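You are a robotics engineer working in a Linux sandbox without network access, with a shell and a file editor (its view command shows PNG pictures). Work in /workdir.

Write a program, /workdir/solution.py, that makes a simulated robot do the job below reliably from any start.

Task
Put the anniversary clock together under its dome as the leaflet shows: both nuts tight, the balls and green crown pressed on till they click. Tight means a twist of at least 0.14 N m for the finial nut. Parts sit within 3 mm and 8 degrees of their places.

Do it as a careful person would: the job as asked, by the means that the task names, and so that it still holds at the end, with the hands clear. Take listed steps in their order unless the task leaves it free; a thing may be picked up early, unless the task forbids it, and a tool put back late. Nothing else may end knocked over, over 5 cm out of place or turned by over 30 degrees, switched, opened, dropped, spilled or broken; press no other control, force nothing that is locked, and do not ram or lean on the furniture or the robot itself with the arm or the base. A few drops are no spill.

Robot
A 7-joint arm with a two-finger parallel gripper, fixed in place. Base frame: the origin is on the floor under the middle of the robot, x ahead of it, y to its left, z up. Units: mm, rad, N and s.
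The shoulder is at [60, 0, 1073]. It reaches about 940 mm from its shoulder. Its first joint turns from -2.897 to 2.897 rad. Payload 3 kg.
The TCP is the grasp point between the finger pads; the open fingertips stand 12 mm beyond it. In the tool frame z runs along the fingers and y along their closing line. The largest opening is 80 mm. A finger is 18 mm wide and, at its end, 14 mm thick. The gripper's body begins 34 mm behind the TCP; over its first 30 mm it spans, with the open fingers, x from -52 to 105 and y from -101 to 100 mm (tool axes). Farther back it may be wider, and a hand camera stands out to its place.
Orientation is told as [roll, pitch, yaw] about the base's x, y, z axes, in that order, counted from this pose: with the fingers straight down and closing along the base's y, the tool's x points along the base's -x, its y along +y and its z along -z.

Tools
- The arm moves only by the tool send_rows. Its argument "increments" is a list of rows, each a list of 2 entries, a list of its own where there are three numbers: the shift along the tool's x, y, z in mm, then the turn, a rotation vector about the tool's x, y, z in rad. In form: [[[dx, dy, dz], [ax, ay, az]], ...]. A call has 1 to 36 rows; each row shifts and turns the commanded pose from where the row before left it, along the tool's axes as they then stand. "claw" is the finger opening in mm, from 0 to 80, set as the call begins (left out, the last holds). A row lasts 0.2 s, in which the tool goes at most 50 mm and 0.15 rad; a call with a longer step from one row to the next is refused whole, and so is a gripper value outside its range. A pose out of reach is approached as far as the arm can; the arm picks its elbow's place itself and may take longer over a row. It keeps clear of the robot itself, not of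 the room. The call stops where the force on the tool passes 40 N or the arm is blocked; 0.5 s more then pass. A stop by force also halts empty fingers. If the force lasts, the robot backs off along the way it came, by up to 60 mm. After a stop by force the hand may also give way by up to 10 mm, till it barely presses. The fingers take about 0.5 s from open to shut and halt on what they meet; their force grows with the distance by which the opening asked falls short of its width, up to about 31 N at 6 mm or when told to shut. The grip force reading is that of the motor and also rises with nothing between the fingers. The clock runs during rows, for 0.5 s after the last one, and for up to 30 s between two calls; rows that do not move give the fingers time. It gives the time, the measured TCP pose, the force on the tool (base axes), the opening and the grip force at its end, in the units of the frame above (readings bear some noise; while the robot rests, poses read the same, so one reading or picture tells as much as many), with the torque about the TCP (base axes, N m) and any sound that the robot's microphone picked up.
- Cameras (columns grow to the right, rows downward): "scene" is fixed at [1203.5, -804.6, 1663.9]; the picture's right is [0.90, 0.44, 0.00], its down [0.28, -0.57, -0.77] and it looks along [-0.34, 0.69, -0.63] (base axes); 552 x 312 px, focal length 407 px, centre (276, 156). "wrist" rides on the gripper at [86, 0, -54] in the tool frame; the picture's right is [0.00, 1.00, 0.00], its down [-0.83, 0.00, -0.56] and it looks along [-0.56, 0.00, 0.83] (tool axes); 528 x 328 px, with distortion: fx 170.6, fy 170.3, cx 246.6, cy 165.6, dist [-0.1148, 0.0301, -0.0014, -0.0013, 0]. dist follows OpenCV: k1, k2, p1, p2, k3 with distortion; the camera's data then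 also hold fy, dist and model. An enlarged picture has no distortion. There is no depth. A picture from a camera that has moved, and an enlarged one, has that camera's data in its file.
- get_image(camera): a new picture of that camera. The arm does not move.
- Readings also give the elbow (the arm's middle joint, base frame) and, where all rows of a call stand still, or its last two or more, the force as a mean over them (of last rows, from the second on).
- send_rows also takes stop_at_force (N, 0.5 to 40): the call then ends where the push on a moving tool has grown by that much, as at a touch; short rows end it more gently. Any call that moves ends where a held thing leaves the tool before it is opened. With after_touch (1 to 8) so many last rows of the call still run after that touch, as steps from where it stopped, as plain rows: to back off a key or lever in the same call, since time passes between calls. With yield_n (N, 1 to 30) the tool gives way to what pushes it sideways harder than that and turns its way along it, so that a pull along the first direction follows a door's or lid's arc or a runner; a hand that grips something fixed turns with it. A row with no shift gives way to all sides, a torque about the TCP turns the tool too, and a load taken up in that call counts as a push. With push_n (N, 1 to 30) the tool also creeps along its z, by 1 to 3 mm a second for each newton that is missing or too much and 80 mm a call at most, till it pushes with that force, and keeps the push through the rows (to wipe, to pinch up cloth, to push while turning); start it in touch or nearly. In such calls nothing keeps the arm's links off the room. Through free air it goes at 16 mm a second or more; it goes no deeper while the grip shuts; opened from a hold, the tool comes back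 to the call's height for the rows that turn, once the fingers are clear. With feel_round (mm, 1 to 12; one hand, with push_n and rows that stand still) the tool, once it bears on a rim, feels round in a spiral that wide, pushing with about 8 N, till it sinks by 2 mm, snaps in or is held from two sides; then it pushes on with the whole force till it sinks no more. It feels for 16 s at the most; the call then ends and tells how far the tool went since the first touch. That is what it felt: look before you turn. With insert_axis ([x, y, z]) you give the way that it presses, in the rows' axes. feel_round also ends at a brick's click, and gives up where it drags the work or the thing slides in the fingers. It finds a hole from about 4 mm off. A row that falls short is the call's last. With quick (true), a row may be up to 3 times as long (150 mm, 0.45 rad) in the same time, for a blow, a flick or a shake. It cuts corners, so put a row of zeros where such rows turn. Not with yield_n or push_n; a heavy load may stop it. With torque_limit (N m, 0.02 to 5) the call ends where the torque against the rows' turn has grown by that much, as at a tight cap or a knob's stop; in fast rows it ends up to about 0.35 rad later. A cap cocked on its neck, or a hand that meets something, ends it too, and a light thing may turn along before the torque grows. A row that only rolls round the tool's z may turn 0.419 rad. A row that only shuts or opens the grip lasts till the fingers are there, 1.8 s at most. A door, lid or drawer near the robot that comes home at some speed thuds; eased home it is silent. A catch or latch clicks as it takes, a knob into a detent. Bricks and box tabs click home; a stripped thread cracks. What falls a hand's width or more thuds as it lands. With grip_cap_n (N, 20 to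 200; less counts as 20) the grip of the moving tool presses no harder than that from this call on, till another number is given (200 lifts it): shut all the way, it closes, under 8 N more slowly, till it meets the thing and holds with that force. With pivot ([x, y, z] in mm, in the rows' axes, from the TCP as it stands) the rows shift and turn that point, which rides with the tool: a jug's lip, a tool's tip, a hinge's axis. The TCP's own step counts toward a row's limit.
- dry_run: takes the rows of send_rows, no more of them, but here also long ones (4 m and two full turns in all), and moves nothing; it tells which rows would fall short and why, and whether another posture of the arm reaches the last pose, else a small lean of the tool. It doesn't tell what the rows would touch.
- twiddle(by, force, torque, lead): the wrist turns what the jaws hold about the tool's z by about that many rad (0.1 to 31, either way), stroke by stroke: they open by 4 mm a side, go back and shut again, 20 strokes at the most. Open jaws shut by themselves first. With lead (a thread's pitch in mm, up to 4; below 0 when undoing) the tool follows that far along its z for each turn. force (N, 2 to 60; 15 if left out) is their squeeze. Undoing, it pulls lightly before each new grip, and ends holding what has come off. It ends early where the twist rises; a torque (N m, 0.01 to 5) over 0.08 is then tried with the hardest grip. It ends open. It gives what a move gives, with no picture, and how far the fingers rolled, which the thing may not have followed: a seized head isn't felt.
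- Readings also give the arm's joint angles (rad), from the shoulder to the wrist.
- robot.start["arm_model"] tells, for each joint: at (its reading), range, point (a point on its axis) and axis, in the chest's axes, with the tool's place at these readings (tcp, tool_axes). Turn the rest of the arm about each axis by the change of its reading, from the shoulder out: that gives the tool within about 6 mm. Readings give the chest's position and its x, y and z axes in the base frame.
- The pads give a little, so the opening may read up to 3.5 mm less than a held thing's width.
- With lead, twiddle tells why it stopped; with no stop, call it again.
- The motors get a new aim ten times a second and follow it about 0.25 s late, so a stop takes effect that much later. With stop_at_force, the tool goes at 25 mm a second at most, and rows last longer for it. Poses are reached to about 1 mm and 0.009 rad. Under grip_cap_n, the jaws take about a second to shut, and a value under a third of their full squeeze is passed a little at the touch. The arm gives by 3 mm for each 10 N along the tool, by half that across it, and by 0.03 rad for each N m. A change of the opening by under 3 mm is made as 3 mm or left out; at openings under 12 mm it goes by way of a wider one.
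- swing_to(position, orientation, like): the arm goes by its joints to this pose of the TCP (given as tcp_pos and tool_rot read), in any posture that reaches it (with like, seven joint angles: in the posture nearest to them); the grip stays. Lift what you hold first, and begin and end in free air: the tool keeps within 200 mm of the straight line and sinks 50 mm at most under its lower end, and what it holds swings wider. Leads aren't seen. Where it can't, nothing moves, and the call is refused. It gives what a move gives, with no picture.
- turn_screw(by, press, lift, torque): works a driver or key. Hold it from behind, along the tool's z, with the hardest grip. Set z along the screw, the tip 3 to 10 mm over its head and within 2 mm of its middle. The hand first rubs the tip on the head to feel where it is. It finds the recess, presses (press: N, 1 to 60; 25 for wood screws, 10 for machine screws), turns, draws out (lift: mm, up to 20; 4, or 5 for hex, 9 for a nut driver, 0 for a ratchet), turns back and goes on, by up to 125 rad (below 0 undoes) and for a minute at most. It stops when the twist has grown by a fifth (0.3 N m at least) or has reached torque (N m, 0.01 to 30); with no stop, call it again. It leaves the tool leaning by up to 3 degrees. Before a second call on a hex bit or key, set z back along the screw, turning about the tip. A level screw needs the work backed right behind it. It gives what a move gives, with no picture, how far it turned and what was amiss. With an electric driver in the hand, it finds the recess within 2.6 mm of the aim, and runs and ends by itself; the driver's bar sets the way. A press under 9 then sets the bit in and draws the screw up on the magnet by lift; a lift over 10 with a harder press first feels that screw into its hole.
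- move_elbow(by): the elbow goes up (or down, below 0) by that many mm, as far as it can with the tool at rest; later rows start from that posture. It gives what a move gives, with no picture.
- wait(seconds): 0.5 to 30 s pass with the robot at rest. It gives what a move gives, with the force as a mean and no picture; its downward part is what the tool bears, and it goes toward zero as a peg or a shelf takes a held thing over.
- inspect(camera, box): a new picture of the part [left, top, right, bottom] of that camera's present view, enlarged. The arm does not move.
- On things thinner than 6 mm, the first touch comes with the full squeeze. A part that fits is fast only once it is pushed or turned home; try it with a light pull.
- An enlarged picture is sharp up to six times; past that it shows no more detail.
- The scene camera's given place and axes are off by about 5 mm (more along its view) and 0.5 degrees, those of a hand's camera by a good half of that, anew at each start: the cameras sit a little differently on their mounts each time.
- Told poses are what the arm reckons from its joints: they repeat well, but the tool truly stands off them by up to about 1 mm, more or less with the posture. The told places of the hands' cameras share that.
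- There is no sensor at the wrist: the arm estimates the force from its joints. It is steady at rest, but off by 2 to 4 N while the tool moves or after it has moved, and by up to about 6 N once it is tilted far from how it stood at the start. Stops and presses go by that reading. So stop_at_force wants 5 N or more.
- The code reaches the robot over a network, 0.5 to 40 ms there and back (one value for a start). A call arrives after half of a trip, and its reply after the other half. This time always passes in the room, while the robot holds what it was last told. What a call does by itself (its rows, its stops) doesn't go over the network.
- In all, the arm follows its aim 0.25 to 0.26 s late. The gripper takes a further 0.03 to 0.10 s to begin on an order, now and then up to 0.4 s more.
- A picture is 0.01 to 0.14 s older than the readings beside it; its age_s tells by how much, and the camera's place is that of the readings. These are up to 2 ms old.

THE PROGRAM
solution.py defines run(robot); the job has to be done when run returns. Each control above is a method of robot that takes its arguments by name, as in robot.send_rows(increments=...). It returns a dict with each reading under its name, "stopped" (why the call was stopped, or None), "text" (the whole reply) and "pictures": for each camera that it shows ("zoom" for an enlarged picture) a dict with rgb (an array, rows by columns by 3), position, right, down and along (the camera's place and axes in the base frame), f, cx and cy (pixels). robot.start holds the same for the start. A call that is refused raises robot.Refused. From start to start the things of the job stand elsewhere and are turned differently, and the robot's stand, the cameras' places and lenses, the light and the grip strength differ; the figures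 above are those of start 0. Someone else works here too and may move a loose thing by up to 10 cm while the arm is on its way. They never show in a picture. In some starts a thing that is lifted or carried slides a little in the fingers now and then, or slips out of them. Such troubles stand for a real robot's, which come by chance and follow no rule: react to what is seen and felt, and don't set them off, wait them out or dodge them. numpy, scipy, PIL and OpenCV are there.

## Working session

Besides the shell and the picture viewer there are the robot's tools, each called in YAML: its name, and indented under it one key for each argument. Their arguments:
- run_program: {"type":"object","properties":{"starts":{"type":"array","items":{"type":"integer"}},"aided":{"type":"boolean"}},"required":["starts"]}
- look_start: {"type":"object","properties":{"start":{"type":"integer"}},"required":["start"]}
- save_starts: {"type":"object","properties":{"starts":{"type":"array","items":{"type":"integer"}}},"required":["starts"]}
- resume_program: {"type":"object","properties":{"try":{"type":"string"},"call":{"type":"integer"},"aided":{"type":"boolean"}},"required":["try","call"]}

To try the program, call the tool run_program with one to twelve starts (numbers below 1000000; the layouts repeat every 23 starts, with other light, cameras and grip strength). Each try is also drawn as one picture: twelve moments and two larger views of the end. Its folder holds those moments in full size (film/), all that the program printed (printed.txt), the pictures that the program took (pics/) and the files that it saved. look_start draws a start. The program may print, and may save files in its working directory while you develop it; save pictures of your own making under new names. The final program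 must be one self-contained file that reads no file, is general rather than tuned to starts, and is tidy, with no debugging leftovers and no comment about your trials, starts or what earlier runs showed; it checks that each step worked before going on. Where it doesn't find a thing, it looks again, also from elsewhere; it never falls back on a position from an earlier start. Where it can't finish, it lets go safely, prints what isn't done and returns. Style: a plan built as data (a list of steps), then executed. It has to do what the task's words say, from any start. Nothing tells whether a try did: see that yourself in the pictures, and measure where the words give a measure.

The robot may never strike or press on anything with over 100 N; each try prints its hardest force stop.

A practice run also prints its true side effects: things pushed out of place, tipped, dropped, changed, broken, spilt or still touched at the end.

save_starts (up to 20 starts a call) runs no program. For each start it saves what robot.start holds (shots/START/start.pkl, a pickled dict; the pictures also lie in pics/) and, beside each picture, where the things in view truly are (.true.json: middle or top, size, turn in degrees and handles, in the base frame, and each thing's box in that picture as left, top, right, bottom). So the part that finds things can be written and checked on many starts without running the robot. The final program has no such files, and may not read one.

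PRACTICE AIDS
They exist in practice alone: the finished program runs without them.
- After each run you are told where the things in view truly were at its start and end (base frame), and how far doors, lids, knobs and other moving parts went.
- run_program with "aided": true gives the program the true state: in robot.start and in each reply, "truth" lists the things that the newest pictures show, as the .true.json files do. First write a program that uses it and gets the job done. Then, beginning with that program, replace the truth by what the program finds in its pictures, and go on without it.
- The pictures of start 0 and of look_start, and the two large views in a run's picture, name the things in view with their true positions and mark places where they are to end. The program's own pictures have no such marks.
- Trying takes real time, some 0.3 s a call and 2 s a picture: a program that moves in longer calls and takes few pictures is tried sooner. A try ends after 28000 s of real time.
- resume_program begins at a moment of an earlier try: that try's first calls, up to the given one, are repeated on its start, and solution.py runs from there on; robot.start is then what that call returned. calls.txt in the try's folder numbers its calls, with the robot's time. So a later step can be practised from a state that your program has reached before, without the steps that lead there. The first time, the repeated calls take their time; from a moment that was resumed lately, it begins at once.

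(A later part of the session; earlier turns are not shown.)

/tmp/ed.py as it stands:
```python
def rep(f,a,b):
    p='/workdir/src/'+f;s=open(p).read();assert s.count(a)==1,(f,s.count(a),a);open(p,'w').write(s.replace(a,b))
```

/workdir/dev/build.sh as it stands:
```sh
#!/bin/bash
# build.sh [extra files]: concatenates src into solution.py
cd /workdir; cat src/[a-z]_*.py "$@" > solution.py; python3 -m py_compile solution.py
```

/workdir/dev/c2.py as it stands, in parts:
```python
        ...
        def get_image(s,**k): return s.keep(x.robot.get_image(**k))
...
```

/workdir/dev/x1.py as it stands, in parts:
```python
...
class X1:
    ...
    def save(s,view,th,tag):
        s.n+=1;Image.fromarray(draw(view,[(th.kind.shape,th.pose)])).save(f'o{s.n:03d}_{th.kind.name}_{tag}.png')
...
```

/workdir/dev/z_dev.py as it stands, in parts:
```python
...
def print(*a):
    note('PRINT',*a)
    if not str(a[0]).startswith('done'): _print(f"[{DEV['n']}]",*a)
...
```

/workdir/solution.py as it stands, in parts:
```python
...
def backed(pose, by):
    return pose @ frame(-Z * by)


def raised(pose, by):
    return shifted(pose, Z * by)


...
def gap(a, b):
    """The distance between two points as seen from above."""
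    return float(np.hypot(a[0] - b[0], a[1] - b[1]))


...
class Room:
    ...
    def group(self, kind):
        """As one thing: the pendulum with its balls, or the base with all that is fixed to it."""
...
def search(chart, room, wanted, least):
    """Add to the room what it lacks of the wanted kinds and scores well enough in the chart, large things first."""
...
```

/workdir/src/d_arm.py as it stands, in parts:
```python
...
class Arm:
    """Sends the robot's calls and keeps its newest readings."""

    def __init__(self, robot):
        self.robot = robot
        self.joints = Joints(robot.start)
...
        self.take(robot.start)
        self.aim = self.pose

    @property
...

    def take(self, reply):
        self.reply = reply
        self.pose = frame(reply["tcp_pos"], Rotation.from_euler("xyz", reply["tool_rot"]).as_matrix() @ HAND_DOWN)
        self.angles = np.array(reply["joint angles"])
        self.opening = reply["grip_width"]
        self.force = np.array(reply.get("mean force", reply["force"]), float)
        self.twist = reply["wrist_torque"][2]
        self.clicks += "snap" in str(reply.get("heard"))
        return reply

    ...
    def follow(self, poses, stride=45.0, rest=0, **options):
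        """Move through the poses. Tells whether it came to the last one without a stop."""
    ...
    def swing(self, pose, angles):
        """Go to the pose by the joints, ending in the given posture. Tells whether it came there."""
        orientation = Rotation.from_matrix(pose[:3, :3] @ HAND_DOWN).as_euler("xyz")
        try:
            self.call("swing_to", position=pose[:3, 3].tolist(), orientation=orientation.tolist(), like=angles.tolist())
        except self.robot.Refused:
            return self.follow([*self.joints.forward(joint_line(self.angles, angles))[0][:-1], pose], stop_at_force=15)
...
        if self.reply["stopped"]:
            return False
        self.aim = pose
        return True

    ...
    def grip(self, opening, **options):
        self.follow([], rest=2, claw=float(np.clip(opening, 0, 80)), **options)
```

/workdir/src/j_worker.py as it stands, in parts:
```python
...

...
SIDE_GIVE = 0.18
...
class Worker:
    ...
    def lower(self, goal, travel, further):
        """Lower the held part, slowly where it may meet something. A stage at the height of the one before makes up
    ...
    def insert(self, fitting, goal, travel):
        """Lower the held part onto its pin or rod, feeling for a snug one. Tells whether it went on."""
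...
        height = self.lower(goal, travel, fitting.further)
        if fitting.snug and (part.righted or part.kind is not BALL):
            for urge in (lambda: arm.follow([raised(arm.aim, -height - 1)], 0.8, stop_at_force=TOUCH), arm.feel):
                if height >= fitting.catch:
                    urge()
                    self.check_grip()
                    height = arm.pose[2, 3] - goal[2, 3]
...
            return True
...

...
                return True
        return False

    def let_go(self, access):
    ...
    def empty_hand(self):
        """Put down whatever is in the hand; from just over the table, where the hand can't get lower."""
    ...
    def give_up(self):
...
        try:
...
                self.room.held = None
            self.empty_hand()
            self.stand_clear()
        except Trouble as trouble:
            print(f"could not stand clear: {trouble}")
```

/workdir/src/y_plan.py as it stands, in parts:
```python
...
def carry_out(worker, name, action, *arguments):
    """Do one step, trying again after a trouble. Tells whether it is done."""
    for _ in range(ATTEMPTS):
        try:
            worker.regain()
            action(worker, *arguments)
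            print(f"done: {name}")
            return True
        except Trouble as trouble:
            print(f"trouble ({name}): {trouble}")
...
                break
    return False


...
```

resume_program:
  try: "059_start154"
  call: 582
  aided: true

```text
start 154: the program ran to its end; ended at 1001 s after 18 calls; force stops 0; side effects: ac nut0 is still touched; ac platform is still touched; ac ball3 does not stay where it was left; picture: runs/060_start154/film.png
truly, at the start (base frame, mm): clock base middle [458.0, 543.0, 801.0], turned -86.0 degrees; pendulum middle [289.0, 642.0, 769.0], turned -61.0 degrees; pillar foot middle [50.0, 660.0, 757.0], turned -133.0 degrees; clock pillar middle [279.0, 513.0, 771.0], turned 100.0 degrees; pillar foot middle [191.0, 740.0, 746.0], turned 49.0 degrees; clock pillar middle [263.0, 779.0, 771.0], turned 30.0 degrees; clock platform middle [605.0, 67.0, 747.0], turned 46.0 degrees; clock movement middle [614.0, 320.0, 781.0], turned -135.0 degrees; glass dome middle [803.0, 314.0, 860.0], turned 89.0 degrees; pendulum ball middle [65.0, 742.0, 749.0], turned -166.0 degrees; pendulum ball middle [201.0, 428.0, 749.0], turned -78.0 degrees; pendulum ball middle [167.0, 459.0, 749.0], turned -114.0 degrees; pendulum ball middle [281.0, 728.0, 749.0], turned 30.0 degrees; finial nut middle [668.0, 516.0, 749.0], turned -41.0 degrees; finial nut middle [512.0, 329.0, 749.0], turned 5.0 degrees; clock crown middle [368.0, 742.0, 748.0], turned 114.0 degrees
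truly, at the end (base frame, mm): clock base middle [440.0, 575.0, 813.0], turned -65.0 degrees; pendulum middle [441.0, 575.0, 816.0], turned 23.0 degrees; pillar foot middle [456.0, 534.0, 783.0], turned -154.0 degrees; clock pillar middle [462.0, 531.0, 819.0], turned 110.0 degrees; clock pillar middle [422.0, 617.0, 833.0], turned 25.0 degrees; clock platform middle [448.0, 570.0, 863.0], turned 115.0 degrees; clock movement middle [614.0, 320.0, 781.0], turned -135.0 degrees; glass dome middle [803.0, 314.0, 860.0], turned 89.0 degrees; pendulum ball middle [415.0, 566.0, 804.0], turned 114.0 degrees; pendulum ball middle [448.0, 552.0, 798.0], turned 89.0 degrees; pendulum ball middle [429.0, 600.0, 805.0], turned 159.0 degrees; finial nut middle [430.0, 612.0, 889.0], turned 132.0 degrees; finial nut middle [469.0, 526.0, 869.0], turned -63.0 degrees; clock leaflet middle [561.0, 822.0, 873.0], turned -37.0 degrees; clock parts board middle [141.0, 613.0, 749.0], turned -42.0 degrees; platform rest middle [467.0, 269.0, 749.0], turned -45.0 degrees
['clock: 983.0', 'tcp_pos: [444.1, 599.3, 862.7]', 'tool_rot: [-2.409, 1.567, 0.288]', 'force: [-4.5, 2.7, 1.8]', 'mean force: [-7.99, 4.52, 1.74]', 'wrist_torque: [-0.24, -0.71, 0.04]', 'grip_width: 17.8', 'grip_force: 27.9', 'the tool went since the first touch: [-6.2, 6.9, -0.5]']
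    [('base', [456.0, 549.0, 801.0], 0), (' nut', [450.0, 597.0, 871.0], 0), (' nut', [462.0, 502.0, 865.0], 0)]
rest [444.1, 599.3, 862.7] [-2.265, 1.565, 0.433] F [-5.4, 2.99, 2.18] T [-0.21, -0.7, 0.07] 17.8 None
2 [444.0, 599.3, 862.7] [-2.054, 1.567, 0.644] F [-4.77, 4.96, -1.65] T [-0.12, -0.65, 0.05] 17.8 None
4 [444.0, 599.3, 862.7] [-1.812, 1.567, 0.888] F [-3.96, 6.03, -5.17] T [-0.1, -0.7, 0.06] 17.8 None
    [('base', [456.0, 549.0, 801.0], 0), (' nut', [450.0, 597.0, 871.0], 0), (' nut', [462.0, 502.0, 865.0], 0)]
6 [443.4, 599.5, 862.8] [-1.396, 1.571, 1.306] F [-3.97, 6.87, -8.45] T [-0.03, -0.67, 0.09] 17.8 None
9 [443.0, 598.7, 864.9] [-0.567, 1.565, 2.129] F [-6.69, 2.11, -16.79] T [0.08, -0.55, -0.09] 17.8 None
    [('base', [455.0, 550.0, 802.0], 1), (' nut', [449.0, 596.0, 873.0], 1), (' nut', [462.0, 501.0, 865.0], 1)]
12 [442.5, 599.5, 868.6] [-0.868, 1.561, 1.831] F [-6.88, 1.52, -19.08] T [0.31, -0.65, 0.0] 17.9 None
16 [443.1, 599.3, 871.8] [-0.929, 1.557, 1.77] F [-8.05, 3.53, -21.06] T [0.26, -0.76, -0.14] 18.1 None
    [('base', [454.0, 554.0, 806.0], 4), (' nut', [449.0, 596.0, 879.0], 4), (' nut', [462.0, 502.0, 866.0], 4)]
25 [442.7, 599.5, 881.4] [-1.074, 1.564, 1.623] F [-7.61, 2.54, -20.05] T [0.07, -0.73, -0.15] 18.6 None
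40 [441.8, 600.5, 900.0] [-2.121, 1.567, 0.574] F [-9.45, 2.94, -15.59] T [0.0, -0.7, -0.12] 16.9 None
    [('base', [450.0, 566.0, 824.0], 20), (' nut', [450.0, 597.0, 903.0], 20), (' nut', [489.0, 515.0, 871.0], 20)]
16 [436.2, 606.3, 885.7] [-1.805, 1.555, 0.901] F [-19.31, 13.22, 5.84] T [0.12, -0.65, 0.01] 17.6 None
    [('base', [443.0, 572.0, 817.0], 14), (' nut', [437.0, 606.0, 895.0], 14), (' nut', [476.0, 522.0, 870.0], 14)]
3 [432.0, 610.9, 878.4] [-1.757, 1.551, 0.948] F [-27.02, 18.86, 16.82] T [0.13, -0.56, -0.03] 17.6 None
    [('base', [440.0, 575.0, 813.0], 10), (' nut', [430.0, 612.0, 889.0], 10), (' nut', [469.0, 526.0, 869.0], 10)]
```

```bash
cd /workdir; cp /tmp/final_v1.py solution.py
```

```text
(no output)
```

```bash
cd /workdir; cat > /tmp/e2.py <<'EOF'
exec(open('/tmp/ed.py').read())
f='j_worker.py'
rep(f,'LIGHT_TOUCH, HARDEST_PUSH = 6.0, 32.0','LIGHT_TOUCH, LIGHT_PULL, HARDEST_PUSH = 6.0, 9.0, 32.0')
rep(f,'''        arm, part = self.arm, self.room.held
        height = self.lower(''','''        arm, part, idle = self.arm, self.room.held, self.arm.force
        height = self.lower(''')
rep(f,'''        return -fitting.leeway < height < fitting.catch and gap(arm.pose[:3, 3], goal[:3, 3]) < fitting.stray
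''','''        if -fitting.leeway < height < fitting.catch and gap(arm.pose[:3, 3], goal[:3, 3]) < fitting.stray:
            return True
        return fitting.snug and (arm.clicks > self.clicks_before or self.holds_fast(idle))

    def holds_fast(self, idle):
        """Try the held part with a light pull, given the force that the hand read in free air.
        Tells whether something holds it down; the hand then goes back."""
        arm, start = self.arm, self.arm.aim
        for lift in (6, 9, 12):
            arm.follow([raised(start, lift)], 3, rest=3)
            if idle[2] - arm.force[2] > LIGHT_PULL:
                arm.follow([start], 3)
                return True
        return False
''')
rep(f,'''        """Let go of what is in the hand as safely as can be, and draw back."""
        try:
            self.empty_hand()
''','''        """Put down what is in the hand, or leave it where it holds the arm up, and draw back."""
        try:
            if self.arm.stuck:
                self.room.held = None
            self.empty_hand()
''')
f='d_arm.py'
rep(f,'''        self.clicks = 0
''','''        self.clicks = self.bumps = 0
''')
rep(f,'''    def take(self, reply):
''','''    @property
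    def stuck(self):
        """Whether one swing after another has been stopped by force."""
        return self.bumps >= 3

    def take(self, reply):
''')
rep(f,'''        if self.reply["stopped"]:
            return False
        self.aim = pose
''','''        self.bumps = self.bumps + 1 if "force" in str(self.reply["stopped"]) else 0
        if self.reply["stopped"]:
            return False
        self.aim = pose
''')
rep('y_plan.py','''            print(f"trouble ({name}): {trouble}")
''','''            print(f"trouble ({name}): {trouble}")
            if worker.arm.stuck:
                break
''')
EOF
python3 /tmp/e2.py; dev/build.sh; cp solution.py /tmp/final_v2.py; diff /tmp/final_v1.py /tmp/final_v2.py | grep -c '^[<>]'
python3 - <<'EOF'
import glob,re,numpy as np
out=[]
for f in glob.glob('/workdir/runs/0[45]*/trace.txt'):
    L=open(f).read().split('\n')
    F=lambda l:eval(re.search(r' F(\[.*?\])',l).group(1))[2]
    for i,l in enumerate(L):
        if 'insert -> False' in l:
            try:
                after=next(x for x in L[i:] if ' send_rows ' in x)
                j=max(k for k in range(i) if '# held' in L[k])
                before=next(x for x in L[j::-1] if ' F[' in x)
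                out.append((round(F(before)-F(after),1),l.split()[4]))
            except Exception as e: pass
print(len(out),sorted(out)[:3],sorted(out)[-8:])
EOF
cat > /tmp/probe.py <<'EOF'


def run(robot):
    worker = Worker.__new__(Worker)
    arm = worker.arm = Arm.__new__(Arm)
    arm.robot, arm.clicks, arm.bumps = robot, 0, 0
    arm.take(robot.start)
    arm.aim = arm.pose
    def truth():
        print([(t['name'], t['centre'], t['tilt']) for t in robot.get_image(camera='wrist')['truth'] if t['name'] in ('clock base', 'finial nut')], arm.force, arm.pose[:3, 3])
    truth()
    print('caught', worker.holds_fast(np.zeros(3)))
    truth()
    arm.grip(33)
    arm.follow([backed(arm.aim, 45)], 12)
    truth()
    print('free', worker.holds_fast(np.zeros(3)), arm.force)
EOF
cat /tmp/final_v2.py /tmp/probe.py > solution.py
```

```text
33
183 [(-3.3, 'foot'), (-2.7, 'dome'), (-2.3, 'ball')] [(2.8, 'ball'), (3.0, 'ball'), (3.1, 'platform'), (3.4, 'ball'), (3.4, 'ball'), (3.5, 'ball'), (3.5, 'ball'), (4.4, 'ball')]
```

```bash
cd /workdir; cp /tmp/final_v1.py solution.py; cp /tmp/final_v2.py solution_untested_fix.py
for d in runs/058_* runs/059_*; do cmp -s solution.py $d/solution.py && echo "$d same" || echo "$d DIFFERS"; done
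python3 -m py_compile solution.py && grep -c "^def run" solution.py; grep -n "truth\|pickle\|open(" solution.py
grep -l "slipped out\|left the tool" runs/058_*/printed.txt runs/059_*/printed.txt
python3 - <<'EOF'
from PIL import Image
import glob
ims=[Image.open(sorted(glob.glob(f'/workdir/runs/059_start{s}/film/*.png'))[-1]).convert('RGB') for s in (155,156,157)]
w,h=ims[0].size
S=Image.new('RGB',(3*w,h))
for i,im in enumerate(ims): S.paste(im,(i*w,0))
S.save('/workdir/pics/ends059.png')
EOF
```

```text
runs/058_start148 same
runs/058_start149 same
runs/058_start150 same
runs/058_start151 same
runs/058_start152 same
runs/058_start153 same
runs/059_start154 same
runs/059_start155 same
runs/059_start156 same
runs/059_start157 same
1
runs/058_start148/printed.txt
runs/058_start149/printed.txt
runs/058_start151/printed.txt
runs/058_start152/printed.txt
runs/059_start155/printed.txt
runs/059_start156/printed.txt
```

View /workdir/pics/ends059.png

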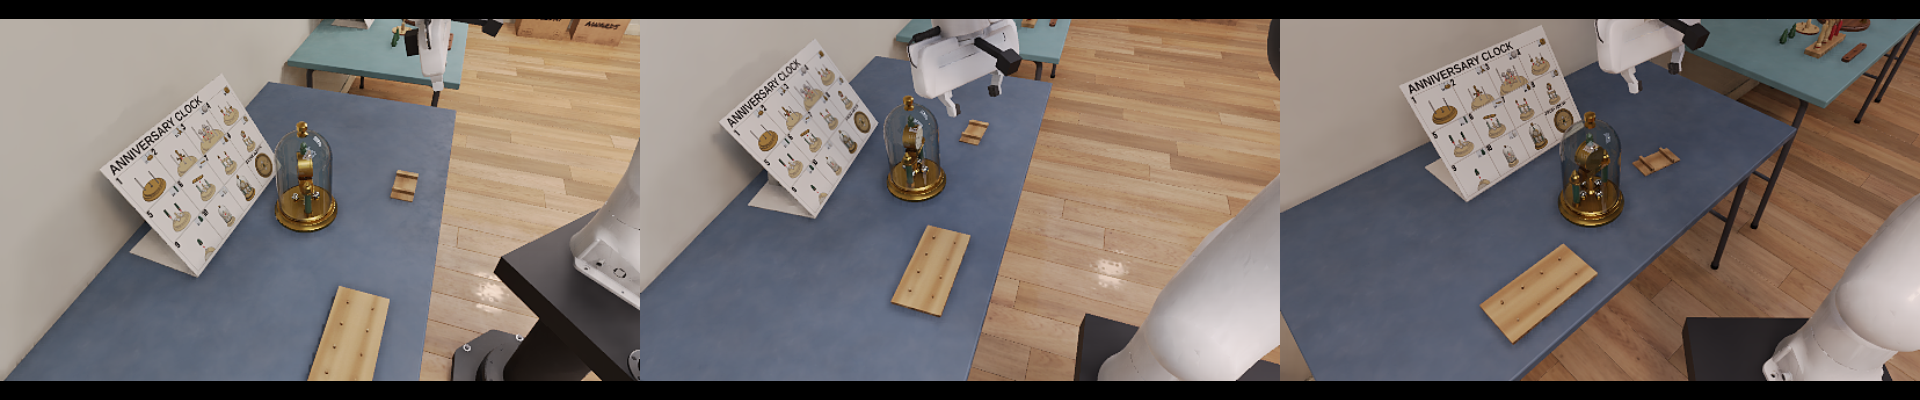

